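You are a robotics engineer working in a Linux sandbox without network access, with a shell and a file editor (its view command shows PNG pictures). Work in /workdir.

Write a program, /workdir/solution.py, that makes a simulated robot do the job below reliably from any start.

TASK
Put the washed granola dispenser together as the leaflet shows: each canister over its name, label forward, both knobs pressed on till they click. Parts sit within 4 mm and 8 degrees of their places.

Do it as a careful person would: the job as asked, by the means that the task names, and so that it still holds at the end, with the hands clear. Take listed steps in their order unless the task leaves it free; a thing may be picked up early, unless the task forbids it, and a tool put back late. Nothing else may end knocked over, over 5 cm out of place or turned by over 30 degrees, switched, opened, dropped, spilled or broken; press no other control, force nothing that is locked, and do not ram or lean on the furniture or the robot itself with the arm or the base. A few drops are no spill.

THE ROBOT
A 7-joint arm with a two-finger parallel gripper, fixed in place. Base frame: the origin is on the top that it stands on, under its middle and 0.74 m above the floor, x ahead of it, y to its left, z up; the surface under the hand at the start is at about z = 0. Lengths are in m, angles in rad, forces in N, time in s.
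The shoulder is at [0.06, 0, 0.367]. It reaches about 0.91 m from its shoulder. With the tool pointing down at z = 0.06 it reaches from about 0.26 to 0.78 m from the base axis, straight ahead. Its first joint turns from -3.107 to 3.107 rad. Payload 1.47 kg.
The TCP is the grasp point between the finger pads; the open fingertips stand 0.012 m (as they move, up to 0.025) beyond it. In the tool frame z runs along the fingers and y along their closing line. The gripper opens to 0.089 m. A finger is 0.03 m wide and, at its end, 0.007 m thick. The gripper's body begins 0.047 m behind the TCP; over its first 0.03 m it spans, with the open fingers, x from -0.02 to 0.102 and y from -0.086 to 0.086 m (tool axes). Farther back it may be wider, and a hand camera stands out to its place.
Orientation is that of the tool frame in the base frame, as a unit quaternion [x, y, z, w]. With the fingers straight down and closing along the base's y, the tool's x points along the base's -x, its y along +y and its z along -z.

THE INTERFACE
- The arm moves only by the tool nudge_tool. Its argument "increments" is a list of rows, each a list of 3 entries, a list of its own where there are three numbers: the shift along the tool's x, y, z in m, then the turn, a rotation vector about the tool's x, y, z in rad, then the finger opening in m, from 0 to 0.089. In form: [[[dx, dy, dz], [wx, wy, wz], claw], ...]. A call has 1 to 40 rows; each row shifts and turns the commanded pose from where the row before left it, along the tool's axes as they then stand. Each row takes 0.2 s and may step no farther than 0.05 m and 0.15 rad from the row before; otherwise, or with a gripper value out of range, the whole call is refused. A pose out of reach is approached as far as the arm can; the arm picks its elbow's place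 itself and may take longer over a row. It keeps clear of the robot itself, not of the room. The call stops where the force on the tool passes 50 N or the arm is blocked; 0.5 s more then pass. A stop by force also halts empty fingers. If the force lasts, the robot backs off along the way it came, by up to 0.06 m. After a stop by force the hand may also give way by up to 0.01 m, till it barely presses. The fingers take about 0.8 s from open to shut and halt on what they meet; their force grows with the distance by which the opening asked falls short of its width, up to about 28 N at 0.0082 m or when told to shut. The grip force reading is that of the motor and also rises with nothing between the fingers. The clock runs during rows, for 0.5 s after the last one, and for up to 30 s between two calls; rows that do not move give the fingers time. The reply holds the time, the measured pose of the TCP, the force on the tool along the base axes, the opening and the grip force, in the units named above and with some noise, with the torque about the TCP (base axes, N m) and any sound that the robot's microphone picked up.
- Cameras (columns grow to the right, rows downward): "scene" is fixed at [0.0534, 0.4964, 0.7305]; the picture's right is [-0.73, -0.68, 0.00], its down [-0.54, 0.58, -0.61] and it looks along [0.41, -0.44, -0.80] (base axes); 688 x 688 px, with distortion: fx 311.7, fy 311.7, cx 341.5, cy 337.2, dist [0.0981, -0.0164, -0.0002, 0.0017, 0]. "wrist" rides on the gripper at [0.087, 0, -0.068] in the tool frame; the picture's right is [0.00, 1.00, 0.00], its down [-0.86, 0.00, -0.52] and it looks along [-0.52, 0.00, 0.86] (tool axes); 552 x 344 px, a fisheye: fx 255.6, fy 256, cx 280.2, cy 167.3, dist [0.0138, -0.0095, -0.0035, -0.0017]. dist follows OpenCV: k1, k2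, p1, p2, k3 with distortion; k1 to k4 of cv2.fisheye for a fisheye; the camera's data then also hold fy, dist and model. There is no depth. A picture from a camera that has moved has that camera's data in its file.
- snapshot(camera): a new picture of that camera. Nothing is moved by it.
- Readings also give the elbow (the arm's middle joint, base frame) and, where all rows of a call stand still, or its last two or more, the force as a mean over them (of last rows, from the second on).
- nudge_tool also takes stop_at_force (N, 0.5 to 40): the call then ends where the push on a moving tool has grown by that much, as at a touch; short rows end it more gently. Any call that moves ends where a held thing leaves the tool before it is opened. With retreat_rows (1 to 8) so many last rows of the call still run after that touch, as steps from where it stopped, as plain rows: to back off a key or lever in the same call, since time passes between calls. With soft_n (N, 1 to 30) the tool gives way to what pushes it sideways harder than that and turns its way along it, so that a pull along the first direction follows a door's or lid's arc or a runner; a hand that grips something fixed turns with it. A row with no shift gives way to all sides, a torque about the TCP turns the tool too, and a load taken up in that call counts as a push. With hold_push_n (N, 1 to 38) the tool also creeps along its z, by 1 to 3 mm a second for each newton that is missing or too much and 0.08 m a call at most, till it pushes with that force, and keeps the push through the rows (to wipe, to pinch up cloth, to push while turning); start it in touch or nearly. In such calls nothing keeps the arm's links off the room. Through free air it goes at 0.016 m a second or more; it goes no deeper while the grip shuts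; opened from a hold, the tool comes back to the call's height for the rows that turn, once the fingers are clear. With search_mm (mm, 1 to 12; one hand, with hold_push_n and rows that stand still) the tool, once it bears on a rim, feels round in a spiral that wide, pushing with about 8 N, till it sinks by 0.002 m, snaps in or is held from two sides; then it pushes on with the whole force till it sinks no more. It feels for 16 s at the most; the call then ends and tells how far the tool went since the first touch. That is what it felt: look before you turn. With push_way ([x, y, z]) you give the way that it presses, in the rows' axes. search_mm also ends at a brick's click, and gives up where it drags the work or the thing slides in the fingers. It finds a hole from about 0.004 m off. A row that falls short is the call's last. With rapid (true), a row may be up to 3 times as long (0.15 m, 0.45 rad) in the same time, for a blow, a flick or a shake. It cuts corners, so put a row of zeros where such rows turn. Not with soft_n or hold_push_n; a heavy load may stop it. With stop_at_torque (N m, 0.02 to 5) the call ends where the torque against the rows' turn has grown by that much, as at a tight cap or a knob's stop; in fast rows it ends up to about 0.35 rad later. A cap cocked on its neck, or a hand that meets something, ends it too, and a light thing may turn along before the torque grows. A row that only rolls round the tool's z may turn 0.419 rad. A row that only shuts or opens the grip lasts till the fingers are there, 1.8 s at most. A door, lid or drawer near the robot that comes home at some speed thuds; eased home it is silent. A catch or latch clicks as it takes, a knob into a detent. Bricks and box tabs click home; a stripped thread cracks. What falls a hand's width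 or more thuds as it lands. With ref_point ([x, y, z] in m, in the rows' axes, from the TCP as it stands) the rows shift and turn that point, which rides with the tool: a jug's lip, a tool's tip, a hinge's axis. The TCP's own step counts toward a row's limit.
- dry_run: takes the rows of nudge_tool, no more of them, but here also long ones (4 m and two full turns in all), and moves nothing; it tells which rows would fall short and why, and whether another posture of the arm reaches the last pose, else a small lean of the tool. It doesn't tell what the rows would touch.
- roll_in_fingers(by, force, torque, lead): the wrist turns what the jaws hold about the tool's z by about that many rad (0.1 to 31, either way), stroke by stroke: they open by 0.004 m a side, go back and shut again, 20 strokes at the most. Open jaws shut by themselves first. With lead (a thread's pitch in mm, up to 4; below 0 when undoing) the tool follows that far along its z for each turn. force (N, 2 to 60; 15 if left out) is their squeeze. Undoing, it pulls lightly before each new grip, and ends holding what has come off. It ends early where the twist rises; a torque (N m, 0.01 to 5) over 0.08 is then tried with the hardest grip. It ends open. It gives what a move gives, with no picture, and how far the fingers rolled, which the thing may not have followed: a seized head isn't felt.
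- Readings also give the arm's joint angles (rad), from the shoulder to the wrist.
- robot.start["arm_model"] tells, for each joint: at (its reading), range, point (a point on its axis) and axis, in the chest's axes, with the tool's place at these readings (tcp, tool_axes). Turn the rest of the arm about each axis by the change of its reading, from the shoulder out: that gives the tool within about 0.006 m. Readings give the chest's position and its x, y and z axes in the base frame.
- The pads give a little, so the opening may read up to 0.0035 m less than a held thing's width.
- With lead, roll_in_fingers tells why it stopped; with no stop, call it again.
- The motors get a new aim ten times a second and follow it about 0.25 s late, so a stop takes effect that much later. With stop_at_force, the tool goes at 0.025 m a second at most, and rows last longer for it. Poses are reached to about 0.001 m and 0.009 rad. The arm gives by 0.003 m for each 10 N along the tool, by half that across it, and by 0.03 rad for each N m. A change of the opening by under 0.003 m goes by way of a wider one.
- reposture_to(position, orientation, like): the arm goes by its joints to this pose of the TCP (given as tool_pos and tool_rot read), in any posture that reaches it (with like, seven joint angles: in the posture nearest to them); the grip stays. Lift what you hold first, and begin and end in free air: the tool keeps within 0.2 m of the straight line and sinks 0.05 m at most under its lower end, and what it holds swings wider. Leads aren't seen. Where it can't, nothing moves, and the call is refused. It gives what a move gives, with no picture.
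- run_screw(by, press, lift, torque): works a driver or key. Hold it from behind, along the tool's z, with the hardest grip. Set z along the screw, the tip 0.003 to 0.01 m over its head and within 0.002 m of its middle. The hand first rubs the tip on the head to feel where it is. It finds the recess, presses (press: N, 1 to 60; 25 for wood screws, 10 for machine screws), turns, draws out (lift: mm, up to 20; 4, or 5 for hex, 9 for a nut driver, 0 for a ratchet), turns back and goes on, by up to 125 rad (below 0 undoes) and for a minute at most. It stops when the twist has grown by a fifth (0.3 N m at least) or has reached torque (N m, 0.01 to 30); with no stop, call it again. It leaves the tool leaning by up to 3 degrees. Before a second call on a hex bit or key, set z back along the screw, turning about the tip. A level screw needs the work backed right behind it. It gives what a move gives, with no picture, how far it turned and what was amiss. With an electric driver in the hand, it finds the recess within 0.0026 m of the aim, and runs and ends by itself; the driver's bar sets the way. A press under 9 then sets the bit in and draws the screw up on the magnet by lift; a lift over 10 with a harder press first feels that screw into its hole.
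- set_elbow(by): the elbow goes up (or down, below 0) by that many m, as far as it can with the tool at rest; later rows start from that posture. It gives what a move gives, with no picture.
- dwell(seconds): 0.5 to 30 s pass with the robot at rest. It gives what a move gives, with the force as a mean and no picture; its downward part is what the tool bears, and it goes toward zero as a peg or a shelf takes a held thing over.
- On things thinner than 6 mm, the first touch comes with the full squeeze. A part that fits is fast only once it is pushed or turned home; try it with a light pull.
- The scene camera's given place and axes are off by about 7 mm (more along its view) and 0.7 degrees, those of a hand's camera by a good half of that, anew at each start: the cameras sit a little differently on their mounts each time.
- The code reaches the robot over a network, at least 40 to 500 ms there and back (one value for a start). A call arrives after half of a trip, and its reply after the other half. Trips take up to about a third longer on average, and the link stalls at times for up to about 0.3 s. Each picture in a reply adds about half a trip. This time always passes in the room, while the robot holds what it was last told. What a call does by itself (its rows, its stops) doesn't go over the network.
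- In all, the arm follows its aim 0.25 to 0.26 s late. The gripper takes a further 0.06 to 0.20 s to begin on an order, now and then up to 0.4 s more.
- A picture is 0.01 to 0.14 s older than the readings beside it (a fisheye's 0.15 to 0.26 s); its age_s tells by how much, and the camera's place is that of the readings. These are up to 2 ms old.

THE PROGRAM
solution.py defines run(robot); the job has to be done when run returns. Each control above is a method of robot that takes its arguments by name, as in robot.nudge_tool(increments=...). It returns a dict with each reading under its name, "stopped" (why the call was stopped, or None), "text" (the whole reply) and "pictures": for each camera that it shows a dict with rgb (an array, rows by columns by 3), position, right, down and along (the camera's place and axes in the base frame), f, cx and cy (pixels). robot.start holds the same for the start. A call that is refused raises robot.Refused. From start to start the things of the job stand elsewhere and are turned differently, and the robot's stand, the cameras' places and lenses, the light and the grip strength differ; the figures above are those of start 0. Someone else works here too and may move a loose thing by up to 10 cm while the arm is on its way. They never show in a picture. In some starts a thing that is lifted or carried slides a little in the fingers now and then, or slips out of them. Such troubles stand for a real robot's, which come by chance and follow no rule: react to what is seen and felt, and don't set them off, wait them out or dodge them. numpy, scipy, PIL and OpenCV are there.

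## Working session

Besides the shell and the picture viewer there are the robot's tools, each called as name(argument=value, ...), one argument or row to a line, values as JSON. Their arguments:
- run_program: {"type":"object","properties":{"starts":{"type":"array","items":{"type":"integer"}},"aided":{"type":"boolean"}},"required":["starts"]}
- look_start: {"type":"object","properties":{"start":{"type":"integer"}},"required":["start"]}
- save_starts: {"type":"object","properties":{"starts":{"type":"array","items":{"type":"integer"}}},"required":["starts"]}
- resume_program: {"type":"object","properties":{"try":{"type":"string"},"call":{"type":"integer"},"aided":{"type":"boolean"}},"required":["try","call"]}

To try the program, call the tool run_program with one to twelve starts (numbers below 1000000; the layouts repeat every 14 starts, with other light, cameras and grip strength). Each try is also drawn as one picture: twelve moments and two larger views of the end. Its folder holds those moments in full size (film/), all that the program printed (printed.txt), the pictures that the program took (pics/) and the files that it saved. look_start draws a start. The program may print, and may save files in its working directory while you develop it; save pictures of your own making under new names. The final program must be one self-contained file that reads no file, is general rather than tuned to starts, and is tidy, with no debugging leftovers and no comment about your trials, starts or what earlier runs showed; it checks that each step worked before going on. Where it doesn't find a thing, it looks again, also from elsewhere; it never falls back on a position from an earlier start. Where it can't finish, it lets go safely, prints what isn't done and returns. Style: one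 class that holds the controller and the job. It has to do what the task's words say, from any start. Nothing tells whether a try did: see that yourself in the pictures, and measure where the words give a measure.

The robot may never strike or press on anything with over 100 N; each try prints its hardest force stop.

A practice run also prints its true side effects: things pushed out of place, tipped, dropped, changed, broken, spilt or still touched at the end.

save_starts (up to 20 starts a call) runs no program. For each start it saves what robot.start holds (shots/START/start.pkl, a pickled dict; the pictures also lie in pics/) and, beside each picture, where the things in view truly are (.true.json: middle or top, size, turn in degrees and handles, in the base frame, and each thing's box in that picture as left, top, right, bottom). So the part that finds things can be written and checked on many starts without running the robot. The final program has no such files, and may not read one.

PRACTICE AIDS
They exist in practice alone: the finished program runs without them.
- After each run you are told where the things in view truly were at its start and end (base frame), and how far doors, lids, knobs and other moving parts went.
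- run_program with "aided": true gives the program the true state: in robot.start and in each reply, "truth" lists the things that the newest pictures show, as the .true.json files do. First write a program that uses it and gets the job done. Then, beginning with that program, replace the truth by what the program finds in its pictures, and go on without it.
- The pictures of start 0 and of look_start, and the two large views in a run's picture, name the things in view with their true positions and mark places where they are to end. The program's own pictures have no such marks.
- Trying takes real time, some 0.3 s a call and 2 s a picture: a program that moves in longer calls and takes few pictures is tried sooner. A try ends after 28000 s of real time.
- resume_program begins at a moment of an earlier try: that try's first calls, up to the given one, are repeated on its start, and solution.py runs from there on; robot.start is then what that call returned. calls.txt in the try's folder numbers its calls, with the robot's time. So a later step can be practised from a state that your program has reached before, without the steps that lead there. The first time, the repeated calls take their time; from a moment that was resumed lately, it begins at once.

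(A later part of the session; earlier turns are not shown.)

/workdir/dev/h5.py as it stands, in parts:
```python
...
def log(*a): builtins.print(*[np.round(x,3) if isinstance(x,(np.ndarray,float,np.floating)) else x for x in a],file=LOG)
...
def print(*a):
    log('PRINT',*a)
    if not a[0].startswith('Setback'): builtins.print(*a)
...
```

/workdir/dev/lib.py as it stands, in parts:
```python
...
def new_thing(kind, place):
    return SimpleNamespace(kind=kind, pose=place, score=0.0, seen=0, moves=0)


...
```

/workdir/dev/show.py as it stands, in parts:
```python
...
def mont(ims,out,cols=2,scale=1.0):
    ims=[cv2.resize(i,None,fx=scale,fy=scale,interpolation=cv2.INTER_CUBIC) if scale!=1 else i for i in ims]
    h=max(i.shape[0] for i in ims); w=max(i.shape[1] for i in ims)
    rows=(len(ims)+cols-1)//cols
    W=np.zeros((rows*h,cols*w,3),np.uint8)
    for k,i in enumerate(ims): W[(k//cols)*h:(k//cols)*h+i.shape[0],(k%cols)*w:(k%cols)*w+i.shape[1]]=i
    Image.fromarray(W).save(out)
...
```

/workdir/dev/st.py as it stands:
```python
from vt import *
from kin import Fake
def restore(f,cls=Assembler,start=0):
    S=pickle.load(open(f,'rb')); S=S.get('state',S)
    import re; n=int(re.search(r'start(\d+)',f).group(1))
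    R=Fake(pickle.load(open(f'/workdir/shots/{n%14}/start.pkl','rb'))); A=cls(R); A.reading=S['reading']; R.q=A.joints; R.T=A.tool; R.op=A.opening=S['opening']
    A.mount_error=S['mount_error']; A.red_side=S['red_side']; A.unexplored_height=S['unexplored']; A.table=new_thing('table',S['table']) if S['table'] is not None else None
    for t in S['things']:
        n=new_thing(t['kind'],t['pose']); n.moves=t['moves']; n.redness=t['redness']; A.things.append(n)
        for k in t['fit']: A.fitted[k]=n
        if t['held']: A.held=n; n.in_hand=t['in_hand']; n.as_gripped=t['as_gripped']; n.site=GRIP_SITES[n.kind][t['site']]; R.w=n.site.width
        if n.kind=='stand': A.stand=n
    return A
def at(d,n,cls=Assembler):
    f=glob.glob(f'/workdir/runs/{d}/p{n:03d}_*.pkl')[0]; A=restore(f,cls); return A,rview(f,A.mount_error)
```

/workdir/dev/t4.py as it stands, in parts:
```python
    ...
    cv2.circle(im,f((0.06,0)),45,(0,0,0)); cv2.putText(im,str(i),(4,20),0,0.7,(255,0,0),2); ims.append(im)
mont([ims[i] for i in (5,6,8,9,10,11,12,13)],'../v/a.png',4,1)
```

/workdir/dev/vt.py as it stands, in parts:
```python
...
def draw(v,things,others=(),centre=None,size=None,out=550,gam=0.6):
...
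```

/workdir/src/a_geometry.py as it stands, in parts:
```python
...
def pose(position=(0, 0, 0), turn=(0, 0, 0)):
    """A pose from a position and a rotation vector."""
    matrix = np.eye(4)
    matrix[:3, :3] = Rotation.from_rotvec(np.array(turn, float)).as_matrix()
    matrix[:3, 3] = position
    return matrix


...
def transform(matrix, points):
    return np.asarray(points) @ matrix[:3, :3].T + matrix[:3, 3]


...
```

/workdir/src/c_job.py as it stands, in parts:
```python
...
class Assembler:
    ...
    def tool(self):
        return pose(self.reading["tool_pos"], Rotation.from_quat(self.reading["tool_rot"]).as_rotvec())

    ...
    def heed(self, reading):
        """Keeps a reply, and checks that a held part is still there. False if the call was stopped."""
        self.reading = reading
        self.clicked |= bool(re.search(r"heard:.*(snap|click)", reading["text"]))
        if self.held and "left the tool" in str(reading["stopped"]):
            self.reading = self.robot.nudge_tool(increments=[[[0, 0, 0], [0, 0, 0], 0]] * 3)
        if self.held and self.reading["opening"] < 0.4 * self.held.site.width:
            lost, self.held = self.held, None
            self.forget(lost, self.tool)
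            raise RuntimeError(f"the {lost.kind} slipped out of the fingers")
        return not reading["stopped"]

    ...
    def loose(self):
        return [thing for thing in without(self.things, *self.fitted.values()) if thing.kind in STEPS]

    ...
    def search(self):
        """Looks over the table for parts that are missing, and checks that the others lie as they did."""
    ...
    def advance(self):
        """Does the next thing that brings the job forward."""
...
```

run_program(
  starts=[15,19,20,21,22,23,25,26],
  aided=true,
)

```text
start 15: the program ran to its end; ended at 1063 s after 676 calls; force stops 0; side effects: none; picture: runs/015_start15/film.png
truly, at the start (base frame, m): black spout middle [0.036, -0.455, 0.019], turned -157.0 degrees; wheel housing middle [0.028, -0.243, 0.025], turned -32.0 degrees; paddle wheel middle [0.003, -0.35, 0.02], turned -45.0 degrees; granola canister middle [0.271, -0.138, 0.068], turned -113.0 degrees; canister lid middle [0.124, -0.192, 0.016], turned -43.0 degrees; black spout middle [0.185, -0.529, 0.019], turned 108.0 degrees; wheel housing middle [0.407, -0.637, 0.025], turned 13.0 degrees; paddle wheel middle [0.249, -0.587, 0.02], turned -41.0 degrees; muesli canister middle [0.463, -0.499, 0.068], turned -21.0 degrees; canister lid middle [0.61, -0.63, 0.016], turned -142.0 degrees; ribbed knob middle [-0.083, -0.199, 0.011], turned 113.0 degrees; ribbed knob middle [0.258, -0.679, 0.011], turned 178.0 degrees; dispenser stand middle [0.263, -0.374, 0.08], turned -45.0 degrees
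truly, at the end (base frame, m): wheel housing middle [0.211, -0.324, 0.15], turned -45.0 degrees; paddle wheel middle [0.203, -0.33, 0.15], turned -45.0 degrees; granola canister middle [0.212, -0.324, 0.231], turned -45.0 degrees; canister lid middle [0.212, -0.324, 0.307], turned 45.0 degrees; wheel housing middle [0.313, -0.425, 0.15], turned 135.0 degrees; paddle wheel middle [0.305, -0.432, 0.15], turned -45.0 degrees; muesli canister middle [0.313, -0.425, 0.231], turned -45.0 degrees; canister lid middle [0.313, -0.425, 0.307], turned -45.0 degrees; ribbed knob middle [0.178, -0.355, 0.15], turned -45.0 degrees; ribbed knob middle [0.28, -0.457, 0.15], turned -45.0 degrees; dispenser stand middle [0.263, -0.374, 0.08], turned -45.0 degrees
The dispenser is put together.

start 19: the program ran to its end; ended at 1006 s after 629 calls; force stops 0; side effects: none; picture: runs/015_start19/film.png
truly, at the start (base frame, m): black spout middle [0.481, 0.018, 0.019], turned -75.0 degrees; wheel housing middle [0.617, -0.073, 0.025], turned 76.0 degrees; paddle wheel middle [0.563, 0.06, 0.02], turned 175.0 degrees; granola canister middle [0.62, -0.33, 0.068], turned -159.0 degrees; canister lid middle [0.77, -0.122, 0.016], turned 157.0 degrees; black spout middle [0.177, -0.128, 0.019], turned 71.0 degrees; wheel housing middle [0.181, -0.259, 0.025], turned 69.0 degrees; paddle wheel middle [0.238, 0.022, 0.02], turned -146.0 degrees; muesli canister middle [0.414, -0.326, 0.068], turned -8.0 degrees; canister lid middle [0.031, -0.231, 0.016], turned -23.0 degrees; ribbed knob middle [0.388, 0.054, 0.011], turned 133.0 degrees; ribbed knob middle [0.164, -0.015, 0.011], turned -177.0 degrees; dispenser stand middle [0.4, -0.171, 0.08], turned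 -180.0 degrees
truly, at the end (base frame, m): wheel housing middle [0.472, -0.169, 0.15], turned 180.0 degrees; paddle wheel middle [0.472, -0.159, 0.15], turned 180.0 degrees; granola canister middle [0.472, -0.169, 0.231], turned 180.0 degrees; canister lid middle [0.473, -0.169, 0.307], turned 180.0 degrees; wheel housing middle [0.328, -0.17, 0.15], turned -180.0 degrees; paddle wheel middle [0.327, -0.16, 0.15], turned -179.0 degrees; muesli canister middle [0.328, -0.171, 0.231], turned -180.0 degrees; canister lid middle [0.328, -0.171, 0.307], turned 90.0 degrees; ribbed knob middle [0.472, -0.124, 0.15], turned 0.0 degrees; ribbed knob middle [0.326, -0.125, 0.15], turned -171.0 degrees; dispenser stand middle [0.4, -0.171, 0.08], turned -180.0 degrees
The dispenser is put together.

start 20: the program ran to its end; ended at 3191 s after 1914 calls; force stops 0; side effects: none; picture: runs/015_start20/film.png
truly, at the start (base frame, m): black spout middle [0.454, 0.081, 0.019], turned 147.0 degrees; wheel housing middle [0.142, 0.244, 0.025], turned 149.0 degrees; paddle wheel middle [0.38, 0.0, 0.02], turned 27.0 degrees; granola canister middle [0.174, 0.393, 0.068], turned -63.0 degrees; canister lid middle [0.199, -0.077, 0.016], turned 68.0 degrees; black spout middle [0.567, 0.154, 0.019], turned -64.0 degrees; wheel housing middle [0.577, 0.4, 0.025], turned -131.0 degrees; paddle wheel middle [0.651, 0.289, 0.02], turned 26.0 degrees; muesli canister middle [0.507, 0.489, 0.068], turned 36.0 degrees; canister lid middle [0.72, 0.421, 0.016], turned -25.0 degrees; ribbed knob middle [0.32, -0.133, 0.011], turned -169.0 degrees; ribbed knob middle [0.567, 0.595, 0.011], turned 121.0 degrees; dispenser stand middle [0.374, 0.263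, 0.08], turned 45.0 degrees
truly, at the end (base frame, m): wheel housing middle [0.324, 0.21, 0.15], turned -135.0 degrees; paddle wheel middle [0.33, 0.203, 0.15], turned 45.0 degrees; granola canister middle [0.174, 0.393, 0.068], turned -63.0 degrees; canister lid middle [0.199, -0.077, 0.016], turned 68.0 degrees; black spout middle [0.425, 0.314, 0.106], turned -45.0 degrees; wheel housing middle [0.426, 0.313, 0.15], turned -135.0 degrees; paddle wheel middle [0.43, 0.312, 0.147], turned 135.0 degrees; muesli canister middle [0.019, 0.321, 0.068], turned -90.0 degrees; canister lid middle [0.72, 0.421, 0.016], turned -25.0 degrees; ribbed knob middle [0.575, 0.161, 0.011], turned 50.0 degrees; dispenser stand middle [0.373, 0.263, 0.08], turned 45.0 degrees
Not done: left knob, right knob, left canister, right canister, left lid, right lid.

start 21: the program ran to its end; ended at 1047 s after 650 calls; force stops 0; side effects: none; picture: runs/015_start21/film.png
truly, at the start (base frame, m): black spout middle [0.501, 0.013, 0.019], turned -115.0 degrees; wheel housing middle [0.724, -0.16, 0.025], turned -151.0 degrees; paddle wheel middle [0.658, -0.01, 0.02], turned -150.0 degrees; granola canister middle [0.79, -0.296, 0.068], turned -121.0 degrees; canister lid middle [0.876, -0.113, 0.016], turned 153.0 degrees; black spout middle [0.192, 0.032, 0.019], turned -121.0 degrees; wheel housing middle [0.572, -0.335, 0.025], turned 49.0 degrees; paddle wheel middle [0.313, -0.021, 0.02], turned 166.0 degrees; muesli canister middle [0.264, -0.249, 0.068], turned -76.0 degrees; canister lid middle [0.077, -0.24, 0.016], turned 32.0 degrees; ribbed knob middle [0.752, -0.077, 0.011], turned 128.0 degrees; ribbed knob middle [0.185, -0.067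, 0.011], turned -88.0 degrees; leaflet middle [0.15, -0.437, 0.133], turned -179.0 degrees; dispenser stand middle [0.5, -0.171, 0.08], turned -180.0 degrees
truly, at the end (base frame, m): wheel housing middle [0.573, -0.17, 0.15], turned 0.0 degrees; paddle wheel middle [0.573, -0.159, 0.15], turned -180.0 degrees; granola canister middle [0.572, -0.169, 0.231], turned 180.0 degrees; canister lid middle [0.573, -0.169, 0.307], turned 0.0 degrees; wheel housing middle [0.428, -0.17, 0.15], turned 0.0 degrees; paddle wheel middle [0.428, -0.16, 0.15], turned -180.0 degrees; muesli canister middle [0.428, -0.171, 0.231], turned 180.0 degrees; canister lid middle [0.428, -0.171, 0.307], turned 0.0 degrees; ribbed knob middle [0.573, -0.124, 0.15], turned 0.0 degrees; ribbed knob middle [0.428, -0.125, 0.15], turned -180.0 degrees; dispenser stand middle [0.5, -0.171, 0.08], turned -180.0 degrees
The dispenser is put together.

start 22: the program ran to its end; ended at 919 s after 569 calls; force stops 0; side effects: none; picture: runs/015_start22/film.png
truly, at the start (base frame, m): black spout middle [0.23, -0.192, 0.019], turned -39.0 degrees; wheel housing middle [0.189, -0.059, 0.025], turned -45.0 degrees; paddle wheel middle [0.1, -0.18, 0.02], turned -55.0 degrees; granola canister middle [0.526, -0.003, 0.068], turned -67.0 degrees; canister lid middle [0.206, 0.091, 0.016], turned -106.0 degrees; black spout middle [0.358, -0.337, 0.019], turned 29.0 degrees; wheel housing middle [0.556, -0.371, 0.025], turned -6.0 degrees; paddle wheel middle [0.394, -0.457, 0.02], turned -56.0 degrees; muesli canister middle [0.75, -0.415, 0.068], turned -9.0 degrees; canister lid middle [0.658, -0.551, 0.016], turned -74.0 degrees; ribbed knob middle [0.153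, -0.226, 0.011], turned -175.0 degrees; ribbed knob middle [0.512, -0.517, 0.011], turned -175.0 degrees; dispenser stand middle [0.404, -0.162, 0.08], turned -45.0 degrees
truly, at the end (base frame, m): wheel housing middle [0.352, -0.111, 0.15], turned -45.0 degrees; paddle wheel middle [0.345, -0.118, 0.15], turned -45.0 degrees; granola canister middle [0.352, -0.111, 0.231], turned -45.0 degrees; canister lid middle [0.452, -0.213, 0.307], turned -134.0 degrees; wheel housing middle [0.454, -0.213, 0.15], turned -45.0 degrees; paddle wheel middle [0.446, -0.22, 0.15], turned -45.0 degrees; muesli canister middle [0.453, -0.213, 0.231], turned -44.0 degrees; canister lid middle [0.351, -0.112, 0.307], turned -135.0 degrees; ribbed knob middle [0.32, -0.143, 0.15], turned -45.0 degrees; ribbed knob middle [0.421, -0.245, 0.15], turned 135.0 degrees; dispenser stand middle [0.404, -0.162, 0.08], turned -45.0 degrees
The dispenser is put together.

start 23: the program ran to its end; ended at 954 s after 577 calls; force stops 0; side effects: none; picture: runs/015_start23/film.png
truly, at the start (base frame, m): black spout middle [0.364, 0.313, 0.019], turned 144.0 degrees; wheel housing middle [0.299, -0.012, 0.025], turned 78.0 degrees; paddle wheel middle [0.185, -0.038, 0.02], turned 15.0 degrees; granola canister middle [0.242, 0.271, 0.068], turned 1.0 degrees; canister lid middle [0.181, 0.116, 0.016], turned 82.0 degrees; black spout middle [0.591, -0.083, 0.019], turned 108.0 degrees; wheel housing middle [0.763, -0.076, 0.025], turned -142.0 degrees; paddle wheel middle [0.675, -0.002, 0.02], turned -2.0 degrees; muesli canister middle [0.679, 0.185, 0.068], turned 85.0 degrees; canister lid middle [0.878, 0.184, 0.016], turned 131.0 degrees; ribbed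 knob middle [0.415, -0.008, 0.011], turned -150.0 degrees; ribbed knob middle [0.512, -0.063, 0.011], turned 26.0 degrees; dispenser stand middle [0.45, 0.121, 0.08], turned 0.0 degrees
truly, at the end (base frame, m): wheel housing middle [0.378, 0.12, 0.15], turned -179.0 degrees; paddle wheel middle [0.377, 0.11, 0.15], turned 0.0 degrees; granola canister middle [0.377, 0.121, 0.231], turned 1.0 degrees; canister lid middle [0.181, 0.116, 0.016], turned 82.0 degrees; wheel housing middle [0.522, 0.12, 0.15], turned 0.0 degrees; paddle wheel middle [0.522, 0.11, 0.15], turned 0.0 degrees; muesli canister middle [0.522, 0.121, 0.231], turned 1.0 degrees; canister lid middle [0.522, 0.122, 0.307], turned 1.0 degrees; ribbed knob middle [0.377, 0.075, 0.15], turned 0.0 degrees; ribbed knob middle [0.523, 0.075, 0.15], turned -180.0 degrees; dispenser stand middle [0.45, 0.121, 0.08], turned 0.0 degrees
Not done: left lid.

start 25: the program ran to its end; ended at 4518 s after 2329 calls; force stops 0; side effects: none; picture: runs/015_start25/film.png
truly, at the start (base frame, m): black spout middle [0.465, 0.03, 0.019], turned -138.0 degrees; wheel housing middle [0.163, 0.077, 0.025], turned 104.0 degrees; paddle wheel middle [0.195, -0.021, 0.02], turned -28.0 degrees; granola canister middle [0.184, 0.365, 0.068], turned 30.0 degrees; black spout middle [0.696, 0.022, 0.019], turned 96.0 degrees; wheel housing middle [0.466, 0.347, 0.025], turned -2.0 degrees; paddle wheel middle [0.593, -0.027, 0.02], turned -7.0 degrees; muesli canister middle [0.659, 0.153, 0.068], turned 169.0 degrees; canister lid middle [0.826, 0.081, 0.016], turned -76.0 degrees; ribbed knob middle [0.282, -0.018, 0.011], turned 99.0 degrees; ribbed knob middle [0.414, -0.054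, 0.011], turned 35.0 degrees; dispenser stand middle [0.4, 0.171, 0.08], turned 0.0 degrees; leaflet middle [0.76, 0.399, 0.133], turned -6.0 degrees
truly, at the end (base frame, m): wheel housing middle [0.329, 0.171, 0.15], turned -180.0 degrees; paddle wheel middle [0.329, 0.16, 0.15], turned 1.0 degrees; granola canister middle [0.184, 0.365, 0.068], turned 30.0 degrees; canister lid middle [0.02, 0.252, 0.016], turned 5.0 degrees; black spout middle [0.472, 0.171, 0.106], turned -90.0 degrees; wheel housing middle [0.473, 0.172, 0.15], turned -180.0 degrees; paddle wheel middle [0.476, 0.176, 0.146], turned 164.0 degrees; muesli canister middle [0.659, 0.153, 0.068], turned 169.0 degrees; canister lid middle [0.826, 0.081, 0.016], turned -76.0 degrees; ribbed knob middle [0.507, 0.0, 0.017], turned -146.0 degrees; ribbed knob middle [0.47, 0.167, 0.029], turned 0.0 degrees; dispenser stand middle [0.4, 0.173, 0.08], turned 0.0 degrees
Not done: left knob, right knob, left canister, right canister, left lid, right lid.

start 26: the program ran to its end; ended at 509 s after 328 calls; force stops 0; side effects: none; picture: runs/015_start26/film.png
truly, at the start (base frame, m): black spout middle [0.349, -0.036, 0.019], turned 27.0 degrees; wheel housing middle [0.178, 0.128, 0.025], turned 138.0 degrees; paddle wheel middle [0.224, -0.015, 0.02], turned -7.0 degrees; granola canister middle [0.304, 0.364, 0.068], turned -129.0 degrees; canister lid middle [0.129, 0.27, 0.016], turned 63.0 degrees; black spout middle [0.474, -0.031, 0.019], turned -9.0 degrees; wheel housing middle [0.813, 0.16, 0.025], turned 158.0 degrees; paddle wheel middle [0.641, 0.0, 0.02], turned -2.0 degrees; muesli canister middle [0.642, 0.177, 0.068], turned 158.0 degrees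; canister lid middle [0.775, -0.014, 0.016], turned 17.0 degrees; ribbed knob middle [0.163, 0.048, 0.011], turned 93.0 degrees; ribbed knob middle [0.466, 0.046, 0.011], turned 130.0 degrees; dispenser stand middle [0.4, 0.171, 0.08], turned 0.0 degrees; leaflet middle [0.695, 0.411, 0.133], turned 1.0 degrees
truly, at the end (base frame, m): black spout middle [0.328, 0.17, 0.106], turned 90.0 degrees; wheel housing middle [0.328, 0.17, 0.15], turned 180.0 degrees; paddle wheel middle [0.132, 0.039, 0.021], turned 53.0 degrees; granola canister middle [0.304, 0.364, 0.068], turned -129.0 degrees; canister lid middle [0.129, 0.27, 0.016], turned 63.0 degrees; wheel housing middle [0.473, 0.17, 0.15], turned 0.0 degrees; paddle wheel middle [0.472, 0.159, 0.15], turned 0.0 degrees; muesli canister middle [0.642, 0.177, 0.068], turned 158.0 degrees; canister lid middle [0.775, -0.014, 0.016], turned 17.0 degrees; ribbed knob middle [0.136, 0.075, 0.011], turned 75.0 degrees; ribbed knob middle [0.466, 0.046, 0.011], turned 130.0 degrees; dispenser stand middle [0.4, 0.171, 0.08], turned 0.0 degrees
Not done: left wheel, left knob, right knob, left canister, right canister, left lid, right lid.
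```

```bash
cd /workdir; awk 'NR%8==1' /tmp/mem.txt; cat > dev/sum.sh <<'E'
#!/bin/bash
# short story of each run
for d in "$@"; do echo "== $d"; grep -E "^SURVEY|^TAKE|^PRINT|^PUT|REFUSED|route None|^SEARCH|^END|MOVED|False left|seated [a-z]* False|Traceback" $d/log.txt | awk '
/^SURVEY/{sub(/ mount.*red/," red"); printf "%s; ",$0; next}
/^TAKE/{for(i=1;i<=NF;i++){if($i=="cost")c=$(i+1); if($i=="lean")l=$(i+1); if($i=="call")k=$(i+1)}; printf "%s%.1f/%s@%s ",substr($2,1,2),c,l,k; next}
/^PUT/{printf ">put "; next}
/^SEARCH/{printf "[search] "; next}
/press/{printf "[press %.1f] ",$5; next}
/seated/{printf "[unseated %s %s %s] ",$3,$6,$7; next}
/REFUSED/{printf "[refused] "; next}
/MOVED/{printf "[stand moved] "; next}
/route None/{next}
{sub(/PRINT /,""); sub(/Setback: /,""); printf "{%s} ",$0}' | sed -E 's/(\{[^}]*\} )\1+/\1(rep) /g' | cut -c1-${W:-1500}; echo; done
E
chmod +x dev/sum.sh; W=1300 dev/sum.sh runs/015_*
```

```text
19:38:27 332 0.62 1
19:42:29 1642 6.31 33
19:46:29 1432 1.18 33
19:50:30 1297 1.28 30
19:54:30 1321 0.92 29
19:58:30 923 0.89 19
20:02:31 656 0.06 9
20:06:31 665 0.23 9
== runs/015_start15
SURVEY t 85.6 cpu 58.569 pics 15 red -1 missing []; sp0.6/0@48 sp0.7/0@91 ho0.5/7@136 ho0.9/15@178 wh0.8/0@220 wh1.1/0@263 [press 3.8] [press 7.6] [press 5.4] [press 4.3] kn1.2/56@356 kn2.7/16@399 ca1.6/0@442 >put li4.7/40@476 >put ca0.7/0@513 ca0.9/7@554 li1.1/32@592 li1.5/15@633 {The dispenser is put together.} {END t 1062.9 cpu 132.727 pics 102 calls 676} 

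== runs/015_start19
SURVEY t 90.0 cpu 51.938 pics 15 red -1 missing []; sp0.7/7@49 ho3.5/15@85 >put sp8.2/40@128 >put sp0.9/7@165 ho0.4/0@209 ho0.5/7@250 wh0.8/0@292 wh3.0/34@335 kn1.8/56@379 [refused] kn3.7/32@422 ca0.7/0@465 ca0.8/0@506 li0.2/7@542 li0.6/15@582 {The dispenser is put together.} {END t 1005.3 cpu 114.321 pics 96 calls 629} 

== runs/015_start20
SURVEY t 87.6 cpu 52.613 pics 15 red -1 missing []; sp0.6/0@50 sp0.8/7@91 {the spout slipped out of the fingers.} [search] sp1.5/59@141 ho0.5/7@185 ho2.8/15@223 wh0.8/0@266 [press 22.5] [press 20.6] [press 10.9] wh1.1/7@363 kn1.9/56@406 [press -4.7] [press -5.0] [press -5.2] [press -5.2] [press -5.0] {the knob slipped out of the fingers.} [search] ca5.2/0@545 >put ca6.0/0@578 >put ca5.9/0@611 >put kn1.4/48@647 [press -5.5] [press -5.6] [press -5.5] [press -5.7] [press -5.3] [press -5.4] [press -5.4] [press -5.3] [press -5.7] [press -5.6] [press -5.2] [press -6.8] [press -5.6] [press -5.4] [press -5.4] [press -5.5] {the knob would not go in.} >put kn1.3/56@914 {the knob slipped out of the fingers.} [search] kn1.3/48@958 [press -4.8] [press -5.8] [press -5.6] [press -6.2] [press -6.3] [press -6.2] [press -5.9] [press -6.4] {the knob slipped out of the fingers.} [search] kn3.8/27@1131 >put kn1.1/1@1163 [press -3.6] [press -6.1] [press -4.4] [press -5.0] [press -6.3] [press -4.8] [press -4.2] [press -5.2] [press -5.9] [press -4.7] [press -5.6] [press -5.5] [press -5.8] [press -5.9] [press -4.0] [press -4.4] {the knob would not go in.} >put kn1.0/17@1427 [press -3.7] [press -4.1] [press -3.9] [press -4.0] [press -4.2] [press -4.1] [press -3.9] [press -4.5] [press -5.9] [press -6.1] [p

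== runs/015_start21
SURVEY t 91.0 cpu 51.736 pics 15 red -1 missing []; sp0.7/0@49 sp2.8/24@90 ho0.4/0@146 ho0.4/0@212 wh0.8/0@254 wh1.5/19@296 [press 3.7] kn1.3/55@352 kn3.3/32@395 li3.2/32@439 >put [refused] ca1.2/15@480 ca0.7/0@521 li0.1/0@562 li0.7/15@604 {The dispenser is put together.} {END t 1046.2 cpu 107.178 pics 101 calls 650} 

== runs/015_start22
SURVEY t 85.6 cpu 56.821 pics 15 red -1 missing []; sp0.7/0@47 sp1.1/15@89 ho0.4/0@133 ho3.4/40@176 wh0.8/0@218 wh2.8/17@262 kn1.2/56@311 kn3.1/15@354 ca1.3/24@397 ca0.7/0@439 li1.2/24@480 li1.9/40@523 {The dispenser is put together.} {END t 919.0 cpu 105.409 pics 88 calls 569} 

== runs/015_start23
SURVEY t 88.9 cpu 59.165 pics 15 red -1 missing []; sp0.6/0@50 sp0.7/7@94 ho0.4/0@132 ho0.9/15@174 wh0.8/0@215 wh2.2/34@259 kn1.3/56@303 [refused] kn1.7/55@349 [refused] li2.7/32@396 {the lid is not where it was.} li3.7/48@410 >put ca0.7/0@449 ca0.7/0@490 li0.1/0@532 {the lid is out of reach.} (rep) {Not done: left lid.} {END t 953.5 cpu 143.351 pics 88 calls 577} 

== runs/015_start25
SURVEY t 106.4 cpu 56.028 pics 15 red -1 missing []; sp0.7/7@52 sp0.7/7@97 ho1.2/0@140 [press 6.4] ho4.4/40@215 wh0.8/0@253 {the wheel slipped out of the fingers.} [search] wh0.8/0@297 [press 18.4] [press 4.4] wh2.6/34@381 kn1.7/55@425 [refused] [press -4.9] [press -4.7] [press -4.8] [press -4.9] [press -4.9] [press -5.0] [press -3.1] [press -3.0] [press -3.1] [press -3.9] [press -5.7] [press -5.4] [press -3.5] [press -4.0] [press -3.1] [press -3.0] {the knob would not go in.} >put {the knob slipped out of the fingers.} [search] kn1.0/16@709 [press -4.0] [press -3.9] [press -5.5] [press -4.4] [press -5.8] [press -4.3] [press -4.3] [press -4.4] [press -4.6] [press -6.1] [press -6.8] [press -6.0] [press -4.2] {the knob slipped out of the fingers.}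 [search] kn2.9/24@990 [press -5.7] [press -5.7] [press -6.0] [press -8.1] [press -1.8] [press -6.4] [press -4.3] [press -1.8] [press -7.1] [press -5.9] [press -6.1] [press -5.5] [press -2.1] [press -3.9] [press -2.3] [press -3.2] {the knob would not go in.} >put [search] kn1.3/56@1309 [press -4.3] [press -4.5] [press -4.8] [press -4.6] [press -5.7] [press -5.7] [press -3.9] [press -4.2] [press -4.2] [press -5.3] [press -6.5] [press -5.4] [press -6.3] [press -4.5] [stand moved] [press -4.4] [press -2.9] {the knob would not go in.} >put [se

== runs/015_start26
SURVEY t 93.2 cpu 55.133 pics 15 red -1 missing []; sp0.7/7@53 sp1.0/7@94 ho1.8/40@137 ho6.3/24@178 wh0.8/0@223 wh2.2/19@277 {the wheel slipped out of the fingers.} [search] {the wheel is out of reach.} (rep) {Not done: left wheel, left knob, right knob, left canister, right canister, left lid, right lid.} {END t 509.2 cpu 98.118 pics 57 calls 328} 
```

```bash
cd /workdir; f(){ awk -v a="call $2 " '$0~a&&/^TAKE/{p=1;next} p&&/^TAKE/{exit} p' runs/$1/log.txt | sed -E 's/nudge_tool //; s#move/press_home/press_home/insert/advance#PH#; s#move/feel_way/[a-z/_]*#FW#; s/stopped in row/row/; s/: the force on the tool changed by as much as was asked.*//' | cut -c1-150 | head -${3:-40}; }; declare -f f > dev/f.sh; f 015_start20 266; echo; f 015_start15 263 | grep -v follow; echo; f 015_start25 297 | grep -v follow
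```

```text
   p048_follow_part follow wheel 0.324 err [ 0.5  1.6 -0.6] yaw 0.3 tilt 0/90 like [(0.92, 201), (0.92, 201), (0.85, 199), (0.4, 217)] 
   p049_follow_part follow wheel 0.268 err [ 0.5  1.3 -0.6] yaw -0.2 tilt 0/90 like [(0.84, 197), (0.83, 197), (0.8, 194), (0.21, 50)] 
   gripped 0.008
   p050_insert slid True True err [ 19.4 -11.4 -14.1] yaw -25.6 tilt 2/48 like [(0.31, 197), (0.63, 196)] 
   STOP 294 6 4 FW t 455.0 [0.4689, 0.2716, 0.238] F [2.6, 1.8, 2.2] op 0.0108 23.7 row 6
   STOP 295 13 4 FW t 457.0 [0.4688, 0.2725, 0.2378] F [2.9, 1.9, 1.8] op 0.0108 24.0 row 7
   p051_insert slid True True err [22.4 -7.5 -9.6] yaw -54.6 tilt 3/56 like [(0.52, 161), (0.67, 196)] 
   STOP 300 7 4 FW t 462.1 [0.4724, 0.2684, 0.251] F [0.8, 0.2, 0.5] op 0.0085 24.0 row 4
   STOP 301 19 4 FW t 463.7 [0.472, 0.2685, 0.251] F [1.2, -0.4, 0.5] op 0.0085 23.8 row 5
   p052_insert slid True True err [20.4 -1.   4.7] yaw -48.7 tilt 1/62 like [(0.36, 196), (0.75, 197)] 
   p053_insert slid True False err [20.6 -1.4  5.1] yaw -50.2 tilt 0/62 like [(0.56, 164), (0.71, 195)] 
   p054_insert slid True True err [22.5 -1.2 19.8] yaw -49.8 tilt 1/62 like [(0.58, 158), (0.72, 195)] 
   STOP 321 40 3 PH t 488.8 [0.4733, 0.2693, 0.2359] F [-0.8, 0.2, -0.3] op 0.0078 24.3 row 25
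   STOP 322 31 4 PH t 491.3 [0.4734, 0.2698, 0.231] F [0.3, -0.4, 0.9] op 0.0075 23.5 row 9
   press wheel False left 22.458 clicked False
   p055_insert slid False True err [21.3 -0.1 22.1] yaw -53.7 tilt 0/65 like [(0.7, 197), (0.65, 166)] 
   STOP 332 40 3 PH t 508.3 [0.4703, 0.2692, 0.2301] F [-0.2, -0.4, 0.9] op 0.0075 23.7 row 31
   STOP 333 25 4 PH t 509.9 [0.4704, 0.269, 0.2291] F [0.1, -0.6, 0.1] op 0.0075 24.0 row 5
   press wheel False left 20.642 clicked False
   p056_insert slid True True err [23.1 -1.3 30.1] yaw -54.3 tilt 2/66 like [(0.6, 162), (0.7, 195)] 
   STOP 343 40 3 PH t 528.9 [0.472, 0.2669, 0.233] F [0.5, 1.8, 0.9] op 0.0075 23.8 row 38
   STOP 344 18 4 PH t 531.1 [0.4721, 0.2681, 0.2297] F [-0.2, -0.3, 0.2] op 0.0075 23.9 row 8
   press wheel False left 10.936 clicked False
   p057_insert slid True True err [26.2 -0.9 39.3] yaw -58.1 tilt 1/66 like [(0.45, 195), (0.77, 195)] 
   STOP 355 14 3 PH t 552.4 [0.4741, 0.266, 0.2324] F [-0.4, -0.4, 0.6] op 0.0075 23.6 row 7
   STOP 356 10 4 PH t 554.9 [0.4749, 0.2649, 0.2267] F [-0.1, 0.0, 0.1] op 0.008 23.9 row 10
   press wheel True left 0.569 clicked False
   p059_inspect seated housing True misfit 0.963 0.109 err [ 0.7 -0.6 -0. ] yaw 0.0 tilt 0/0 like 1.144 2
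   p059_inspect seated wheel True misfit 3.63 1.714 err [ 3.  -2.9  2.8] yaw -91.8 tilt 21/10 like 0.642 2

   gripped 0.008
   p047_insert slid False True err [ 0.7  0.  -0.1] yaw -0.4 tilt 0/90 like [(0.95, 184), (0.96, 185)] 
   p048_insert slid False False err [-0.4  0.1  0.4] yaw -0.0 tilt 0/90 like [(0.92, 184), (0.93, 184)] 
   STOP 299 14 3 PH t 464.0 [0.1778, -0.3572, 0.1736] F [-1.6, -2.1, 0.2] op 0.0076 28.1 row 5
   STOP 300 12 4 PH t 466.0 [0.1777, -0.3568, 0.1687] F [-1.4, -2.0, -1.4] op 0.0076 27.9 row 7
   press wheel False left 3.789 clicked False
   p049_insert slid False True err [ 0.5 -0.2  0.1] yaw -0.5 tilt 0/90 like [(0.94, 184), (0.94, 186)] 
   p050_insert slid False False err [ 0.4 -0.1  0.7] yaw 0.5 tilt 0/90 like [(0.92, 184), (0.94, 185)] 
   STOP 312 40 3 PH t 486.7 [0.1779, -0.3562, 0.1752] F [0.8, 0.0, -0.2] op 0.0076 28.1 row 40
   STOP 313 14 4 PH t 488.4 [0.1775, -0.3566, 0.1726] F [-1.9, 0.3, -0.8] op 0.0076 27.7 row 5
   press wheel False left 7.575 clicked False
   p051_insert slid False True err [ 0.6  0.1 -0.4] yaw -0.5 tilt 0/90 like [(0.94, 184), (0.95, 184)] 
   p052_insert slid False False err [-0.  -0.4  0.3] yaw -0.4 tilt 0/90 like [(0.89, 184), (0.93, 184)] 
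   STOP 325 13 3 PH t 509.4 [0.1786, -0.3578, 0.1737] F [0.0, -1.5, -1.2] op 0.0076 27.7 row 4
   STOP 326 12 4 PH t 511.2 [0.1783, -0.3577, 0.1701] F [0.1, 0.0, -0.7] op 0.0076 28.2 row 6
   press wheel False left 5.363 clicked False
   p053_insert slid False True err [ 0.3 -0.4 -0.2] yaw -0.4 tilt 0/90 like [(0.93, 184), (0.95, 184)] 
   STOP 337 14 3 PH t 532.3 [0.177, -0.3563, 0.1697] F [-1.0, -0.4, -1.4] op 0.0076 27.7 row 7
   STOP 338 8 4 PH t 533.8 [0.1781, -0.3573, 0.1692] F [0.0, -0.3, -0.1] op 0.0076 27.5 row 4
   press wheel False left 4.299 clicked False
   p054_insert slid True True err [ 0.  -0.1 -0.2] yaw 0.3 tilt 1/91 like [(0.81, 184), (0.95, 184)] 
   STOP 349 14 3 PH t 556.0 [0.1771, -0.3557, 0.1654] F [0.0, -0.5, 0.4] op 0.0076 28.3 row 13
   press wheel True left 0.297 clicked False
   p056_inspect seated housing True misfit 0.575 0.091 err [ 0.4 -0.5  0.1] yaw -0.1 tilt 0/0 like 1.151 2
   p056_inspect seated wheel True misfit 0.802 0.067 err [-0.4 -0.4  0.3] yaw -0.1 tilt 3/90 like 0.99 2

   gripped 0.008
   p055_insert slid True True err [12.9 -0.5  9. ] yaw -176.0 tilt 2/87 like [(0.39, 182), (0.65, 191)] 
   p056_insert slid True False err [13.3 -0.1  8.3] yaw -173.0 tilt 1/85 like [(0.51, 191), (0.69, 193)] 
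   p057_insert slid True True err [16.5  0.2 25.3] yaw -172.9 tilt 1/85 like [(0.46, 191), (0.77, 196)] 
   p058_insert slid False False err [16.5 -0.7 25.7] yaw -174.8 tilt 0/86 like [(0.51, 161), (0.62, 148)] 
   STOP 342 40 3 PH t 606.3 [0.4735, 0.1073, 0.2104] F [-0.4, 0.2, 1.0] op 0.0076 27.5 row 33
   STOP 343 23 4 PH t 607.9 [0.4735, 0.1073, 0.2097] F [0.4, -0.5, 0.0] op 0.0076 28.2 row 4
   press wheel False left 18.369 clicked False
   p059_insert slid True True err [21.9 -0.5 37.8] yaw -175.7 tilt 3/86 like [(0.44, 156), (0.64, 195)] 
   p060_insert slid True False err [21.8  0.2 37.6] yaw -171.8 tilt 0/84 like [(0.38, 162), (0.73, 194)] 
   p061_insert slid True True err [21.7 -0.1 36.4] yaw -172.3 tilt 0/84 like [(0.57, 162), (0.7, 195)] 
   STOP 362 14 3 PH t 642.4 [0.4744, 0.1063, 0.2099] F [-0.5, 0.6, 1.2] op 0.0076 27.9 row 8
   STOP 363 9 4 PH t 643.9 [0.4748, 0.1061, 0.2094] F [0.7, 0.8, -1.8] op 0.0076 28.0 row 4
   press wheel False left 4.43 clicked False
   p062_insert slid True True err [23.5  1.  39.5] yaw -174.2 tilt 1/84 like [(0.49, 162), (0.67, 195)] 
   STOP 374 13 3 PH t 668.9 [0.4735, 0.1049, 0.2104] F [0.0, 1.1, 0.7] op 0.0076 28.2 row 11
   press wheel True left 1.645 clicked False
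   p064_inspect seated housing True misfit 1.3 0.27 err [ 0.1 -1.7  0.2] yaw 0.0 tilt 0/0 like 1.075 2
   p064_inspect seated wheel True misfit 3.219 0.396 err [ -0.5 -12.6   2.8] yaw -155.0 tilt 27/14 like 0.633 2
```

```bash
cd /workdir/dev; cat > iv.py <<'E'
from st import *
# usage: iv.py size cols run:n,n,n ...
ims=[]; size=float(sys.argv[1])
for a in sys.argv[3:]:
    d,ns=a.split(':')
    for n in map(int,ns.split(',')):
        A,v=at(d,n); T=[new_thing(A.held.kind,v.tool@A.held.as_gripped)] if A.held else []
        if not T and 'follow' in v.name: T=[min(A.loose(),key=lambda t:np.linalg.norm((t.pose-v.tool)[:3,3]))]
        c=T[0].pose[:3,3] if T else transform(v.camera,(0,0,0.22))
        im=draw(v,T,centre=c,size=size,out=330) if size else draw(v,T); cv2.putText(im,d[-2:]+' '+v.name.split('/')[-1][1:12],(3,14),0,0.5,(255,255,0),1); ims.append(im)
mont(ims,'../v/a.png',int(sys.argv[2]),1)
E
python iv.py 0.16 4 015_start20:49,50,52,59 015_start25:54,55,57,64; grep -n "" ../runs/015_start20/calls2.txt | awk -F: '$1>=226 && $1<=246' | cut -c1-170 | sed 's#/advance/advance##; s/nudge_tool//'
```

```text
226:275  1 None move/settle/take/take/advance t 433.6 [0.6677, 0.258, 0.0347] F [-0.2, 0.5, 0.4] op 0.0322 0.1 None [] [0.398, 1.073, 0.007, 1.257, -0.012, 0.81
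227:276  1 None move/settle/take/take/advance t 434.4 [0.6681, 0.2563, 0.0343] F [-0.8, 0.2, 0.2] op 0.0322 0.1 None [] [0.394, 1.072, 0.007, 1.258, -0.012, 0.8
228:277  1 None move/settle/take/take/advance t 435.2 [0.6678, 0.2579, 0.0345] F [-0.2, 0.3, 0.1] op 0.0322 0.1 None [] [0.387, 1.072, 0.016, 1.26, -0.005, 0.80
229:278  1 None move/settle/take/take/advance t 436.1 [0.6679, 0.2579, 0.0345] F [-0.5, 0.1, -0.2] op 0.0322 0.1 None [] [0.398, 1.073, 0.007, 1.257, -0.012, 0.
230:279 dwell 0 None look/<lambda>/follow_part/follow_part/take t 437.2 [0.6678, 0.2581, 0.0344] F [0.0, 0.0, 0.4] op 0.0322 0.2 None ['mean force: [0.0, 0.26, -0.13]'] [
231:281  1 None move/settle/take/take/advance t 438.6 [0.6672, 0.2571, 0.0345] F [-1.0, -0.4, -0.2] op 0.0322 0.0 None [] [0.396, 1.07, 0.007, 1.262, -0.012, 0.
232:282  1 None move/settle/take/take/advance t 439.5 [0.6679, 0.2567, 0.0346] F [-0.5, 0.5, -0.4] op 0.0322 0.1 None [] [0.387, 1.07, 0.014, 1.262, -0.003, 0.8
233:283  1 None move/settle/take/take/advance t 440.3 [0.6681, 0.2564, 0.0345] F [0.2, 1.3, 0.7] op 0.0322 0.0 None [] [0.396, 1.072, 0.005, 1.258, -0.01, 0.812
234:284  1 None move/settle/take/take/advance t 441.1 [0.6671, 0.2571, 0.0333] F [0.4, 1.9, 0.5] op 0.0322 0.1 None [] [0.398, 1.073, 0.005, 1.26, -0.01, 0.808,
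235:285  3 None grip/take/take t 442.9 [0.6669, 0.2573, 0.0333] F [-0.5, 0.0, 0.8] op 0.0076 24.0 None ['mean force: [0.09, -0.16, -0.07]'] [0.3
236:286  2 None move/leave_by/take/take/advance t 443.9 [0.6675, 0.2576, 0.0406] F [-0.6, -0.4, -1.6] op 0.0076 24.9 None [] [0.394, 1.054, 0.009, 1.274, -0.01,
237:287  5 None move/leave_by/take/take/advance t 446.3 [0.6689, 0.2563, 0.1] F [0.2, 0.3, -0.3] op 0.0082 23.4 None [] [0.386, 0.948, 0.017, 1.281, -0.017, 0.9
238:288  4 None move/leave_by/take/take/advance t 447.7 [0.6671, 0.2577, 0.14] F [-0.3, -0.1, -0.3] op 0.0082 23.7 None [] [0.386, 0.873, 0.024, 1.295, -0.021, 
239:289 reposture_to 0 None travel/insert/run t 449.2 [0.5136, 0.3308, 0.2596] F [-0.3, 0.0, 0.0] op 0.0082 23.4 None [] [0.572, 0.325, 0.03, 1.84, 0.101,
240:290 reposture_to 0 None travel/insert/run t 450.3 [0.4615, 0.2822, 0.2461] F [3.4, 2.8, 3.0] op 0.0119 23.8 None [] [0.585, 0.15, 0.028, 2.108, -0.002
241:291 dwell 0 None look/<lambda>/insert t 451.4 [0.4613, 0.2819, 0.2457] F [4.1, 3.6, 3.7] op 0.0119 23.9 None ['mean force: [3.3, 3.48, 3.19]'] [0.583,
242:293  3 None move/insert/run t 453.1 [0.4675, 0.2723, 0.2489] F [2.0, 3.0, 3.5] op 0.0119 23.8 None [] [0.555, 0.161, 0.023, 2.08, 0.04, 0.90
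243:294  6 4 move/feel_way/insert t 455.0 [0.4689, 0.2716, 0.238] F [2.6, 1.8, 2.2] op 0.0108 23.7 stopped in row 6: the force on the tool chang
244:295  13 4 move/feel_way/insert t 457.0 [0.4688, 0.2725, 0.2378] F [2.9, 1.9, 1.8] op 0.0108 24.0 stopped in row 7: the force on the tool cha
245:296  3 None move/insert/run t 458.2 [0.4672, 0.2708, 0.2497] F [1.5, 0.8, 1.3] op 0.0096 24.0 None [] [0.552, 0.161, 0.028, 2.075, 0.021, 0.
246:297 dwell 0 None look/<lambda>/insert t 459.3 [0.4673, 0.2708, 0.2497] F [0.9, 1.3, 0.9] op 0.0096 24.0 None ['mean force: [1.23, 0.83, 1.27]'] [0.552
```

View /workdir/v/a.png

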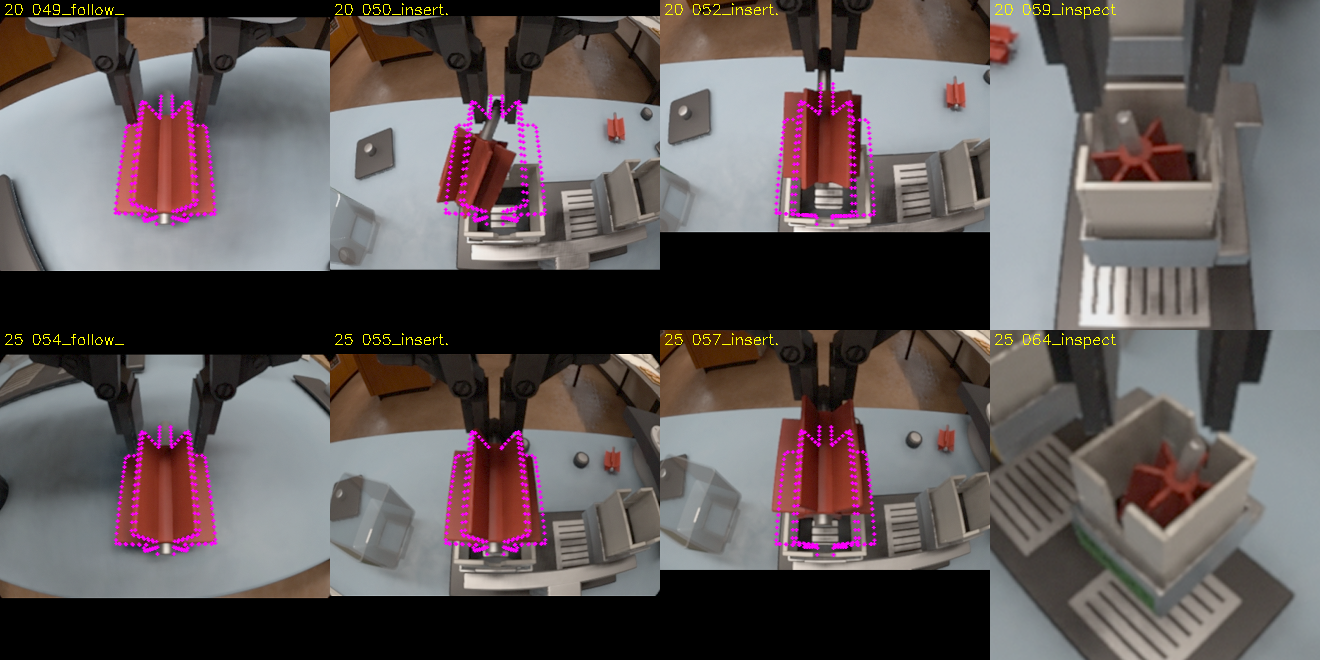

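```bash
cd /workdir; python - <<'E'
import glob,re
for f in sorted(glob.glob('runs/01[45]_start*/calls2.txt')):
    L=open(f).read().split('\n'); n=0
    for i,l in enumerate(L):
        m=re.search(r'op (\S+) (\S+)',l); 
        if not m or i==0: continue
        p=re.search(r'op (\S+) (\S+)',L[i-1])
        if ('left the tool' in l or (float(m[1])<0.001 and float(p[1])>0.002 and 'grip/' not in l)) and n<2:
            n+=1; print(f[5:16]); 
            for x in L[i-2:i+1]: print('   ',re.sub(r'/advance.*? t | F \[.*?\]|nudge_tool |\[[-0-9., ]*\]$',' ',x)[:200])
E
grep -h "slid True True" runs/015_start{15,19,21,22,23,26}/log.txt runs/014*/log.txt | cut -c4-130
```

```text
014_start16
    264  3 None grip/take/take 430.8 [0.3817, 0.0372, 0.034]  op 0.0082 27.7 None ['mean force: [-0.06, -0.04, -0.04]']  
    265  3 None move/take/take 432.1 [0.3831, 0.0366, 0.046]  op 0.0082 28.4 None []  
    266  5 None move/take/take 433.8 [0.38, 0.0382, 0.135]  op 0.0001 14.5 None []  
015_start20
    114 reposture_to 0 None travel/insert 204.4 [0.397, 0.1564, 0.2075]  op 0.058 24.0 None []  
    115 reposture_to 0 None travel/insert 205.3 [0.3626, 0.1857, 0.2133]  op 0.058 24.1 None []  
    116  12 4 move/feel_way/travel/insert 207.4 [0.3449, 0.197, 0.2153]  op 0.0 17.7 stopped in row 8: the held thing left the tool; the commanded pose is now the measured one []  
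015_start20
    515 dwell 0 None look/<lambda>/insert 809.2 [0.508, 0.2297, 0.1578]  op 0.035 24.2 None ['mean force: [0.28, 0.02, -0.12]']  
    517  1 None move/insert 810.4 [0.5112, 0.2281, 0.1578]  op 0.035 24.1 None []  
    518  9 4 move/feel_way/insert 812.6 [0.4946, 0.2449, 0.1573]  op 0.0001 18.3 stopped in row 8: the held thing left the tool; the commanded pose is now the measured one []  
015_start25
    273  2 None move/leave_by/take/take 486.7 [0.5884, -0.0649, 0.0408]  op 0.0078 27.3 None []  
    274  5 None move/leave_by/take/take 488.6 [0.5889, -0.0629, 0.0996]  op 0.0078 28.8 None []  
    275  4 None move/leave_by/take/take 490.2 [0.5885, -0.0666, 0.1409]  op 0.0002 22.3 None []  
015_start25
    923  1 None move/settle/insert 1760.3 [0.4724, 0.0893, 0.1612]  op 0.0337 27.8 None []  
    924  1 None move/settle/insert 1761.3 [0.4716, 0.0882, 0.1608]  op 0.0337 28.0 None []  
    925  40 4 move/press_home/press_home/insert 1767.9 [0.4713, 0.1052, 0.1618]  op 0.0 23.0 stopped in row 29: the held thing left the tool; the commanded pose is now the measured one ['heard: thud']  
015_start26
    297  2 None move/leave_by/take/take 458.4 [0.2254, -0.0554, 0.0409]  op 0.0075 27.8 None []  
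    298  6 None move/leave_by/take/take 460.2 [0.2248, -0.0571, 0.1015]  op 0.0075 27.9 None []  
    299  4 None move/leave_by/take/take 461.6 [0.2248, -0.0556, 0.141]  op 0.0001 19.9 None []  
p054_insert slid True True err [ 0.  -0.1 -0.2] yaw 0.3 tilt 1/91 like [(0.81, 184), (0.95, 184)] 
p059_insert slid True True err [-1.5  0.4  1.2] yaw 4.7 tilt 90/90 like [(0.73, 77), (1.02, 78)] 
p071_put_down slid True True err [-0.6 -0.1  0.1] yaw -0.4 tilt 1/0 like [(0.84, 424), (1.01, 424)] 
p075_put_down slid True True err [-2.4  0.2  0.2] yaw 0.2 tilt 1/1 like [(0.89, 120), (1.05, 121)] 
p027_put_down slid True True err [-2.2  1.3  3.8] yaw -0.5 tilt 2/3 like [(0.61, 193), (0.84, 185)] 
p055_insert slid True True err [ 0.4  0.2 -0.5] yaw -0.2 tilt 34/90 like [(0.72, 183), (0.82, 180)] 
p067_insert slid True True err [-1.5 -0.1  2.2] yaw 0.9 tilt 89/90 like [(0.89, 72), (0.99, 71)] 
p048_insert slid True True err [-0.   0.3 -0.1] yaw 0.2 tilt 0/90 like [(0.88, 183), (0.98, 182)] 
p056_insert slid True True err [-1.2 -0.3  1.7] yaw -0.6 tilt 19/91 like [(0.68, 155), (0.8, 138)] 
p068_insert slid True True err [-0.9  0.4  1.6] yaw -5.6 tilt 89/90 like [(0.93, 70), (1.06, 68)] 
p074_put_down slid True True err [-0.5  0.1 -0.4] yaw -0.4 tilt 1/1 like [(0.89, 123), (0.98, 122)] 
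p084_insert slid True True err [-1.3  0.2  0.4] yaw -0.6 tilt 0/0 like [(1.02, 429), (1.1, 437)] 
p035_insert slid True True err [-0.4  1.4 -0.1] yaw -0.2 tilt 1/0 like [(1.0, 166), (1.09, 168)] 
p053_insert slid True True err [-1.2 -0.1 -1.3] yaw 6.4 tilt 93/90 like [(0.86, 63), (0.99, 63)] 
p071_insert slid True True err [-0.3  0.1  0.7] yaw -0.4 tilt 1/1 like [(0.74, 424), (1.02, 423)] 
p077_insert slid True True err [-0.6  0.2 -0.4] yaw -0.1 tilt 1/0 like [(0.7, 192), (0.8, 192)] 
p035_insert slid True True err [-0.6 -0.8 -0.9] yaw -0.1 tilt 0/0 like [(0.98, 268), (1.07, 268)] 
p053_insert slid True True err [-1.1  0.3 -0.6] yaw 2.2 tilt 91/90 like [(0.91, 62), (1.0, 76)] 
p059_insert slid True True err [-1.7  1.3 -0.2] yaw 2.2 tilt 90/90 like [(0.79, 59), (0.99, 59)] 
p041_insert slid True True err [10.7 -0.2  4.2] yaw 0.2 tilt 1/90 like [(0.56, 185), (0.68, 158)] 
p043_insert slid True True err [0.1 0.5 0.4] yaw 0.0 tilt 1/91 like [(0.38, 189), (0.82, 185)] 
p047_insert slid True True err [ 0.8  0.6 -0.7] yaw 0.2 tilt 0/90 like [(0.94, 187), (1.04, 153)] 
p059_insert slid True True err [ 2.   0.2 -2.8] yaw 1.1 tilt 86/90 like [(0.64, 78), (0.97, 82)] 
p065_insert slid True True err [ 0.7 -0.1 -0.7] yaw -0.3 tilt 1/1 like [(1.03, 409), (1.18, 407)] 
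p071_insert slid True True err [-1.4 -0.4 -0.2] yaw -0.2 tilt 1/1 like [(1.06, 425), (1.14, 425)] 
p083_insert slid True True err [-1.2 -0.1  0.7] yaw -0.3 tilt 1/0 like [(0.93, 122), (1.09, 124)] 
p017_insert slid True True err [ 1.   0.3 -0.1] yaw -0.4 tilt 0/0 like [(0.68, 330), (0.92, 332)] 
p065_insert slid True True err [-0.3 -0.4  0.2] yaw 0.4 tilt 1/90 like [(0.84, 185), (0.94, 185)] 
p077_insert slid True True err [ 1.1 -0.4 -2.9] yaw -1.3 tilt 86/90 like [(0.59, 80), (0.92, 80)] 
p093_insert slid True True err [0.6 0.4 0.3] yaw 0.2 tilt 0/0 like [(0.59, 440), (1.1, 460)] 
p105_insert slid True True err [-0.1 -0.3  2.2] yaw 0.2 tilt 1/0 like [(0.89, 102), (1.07, 102)] 
```

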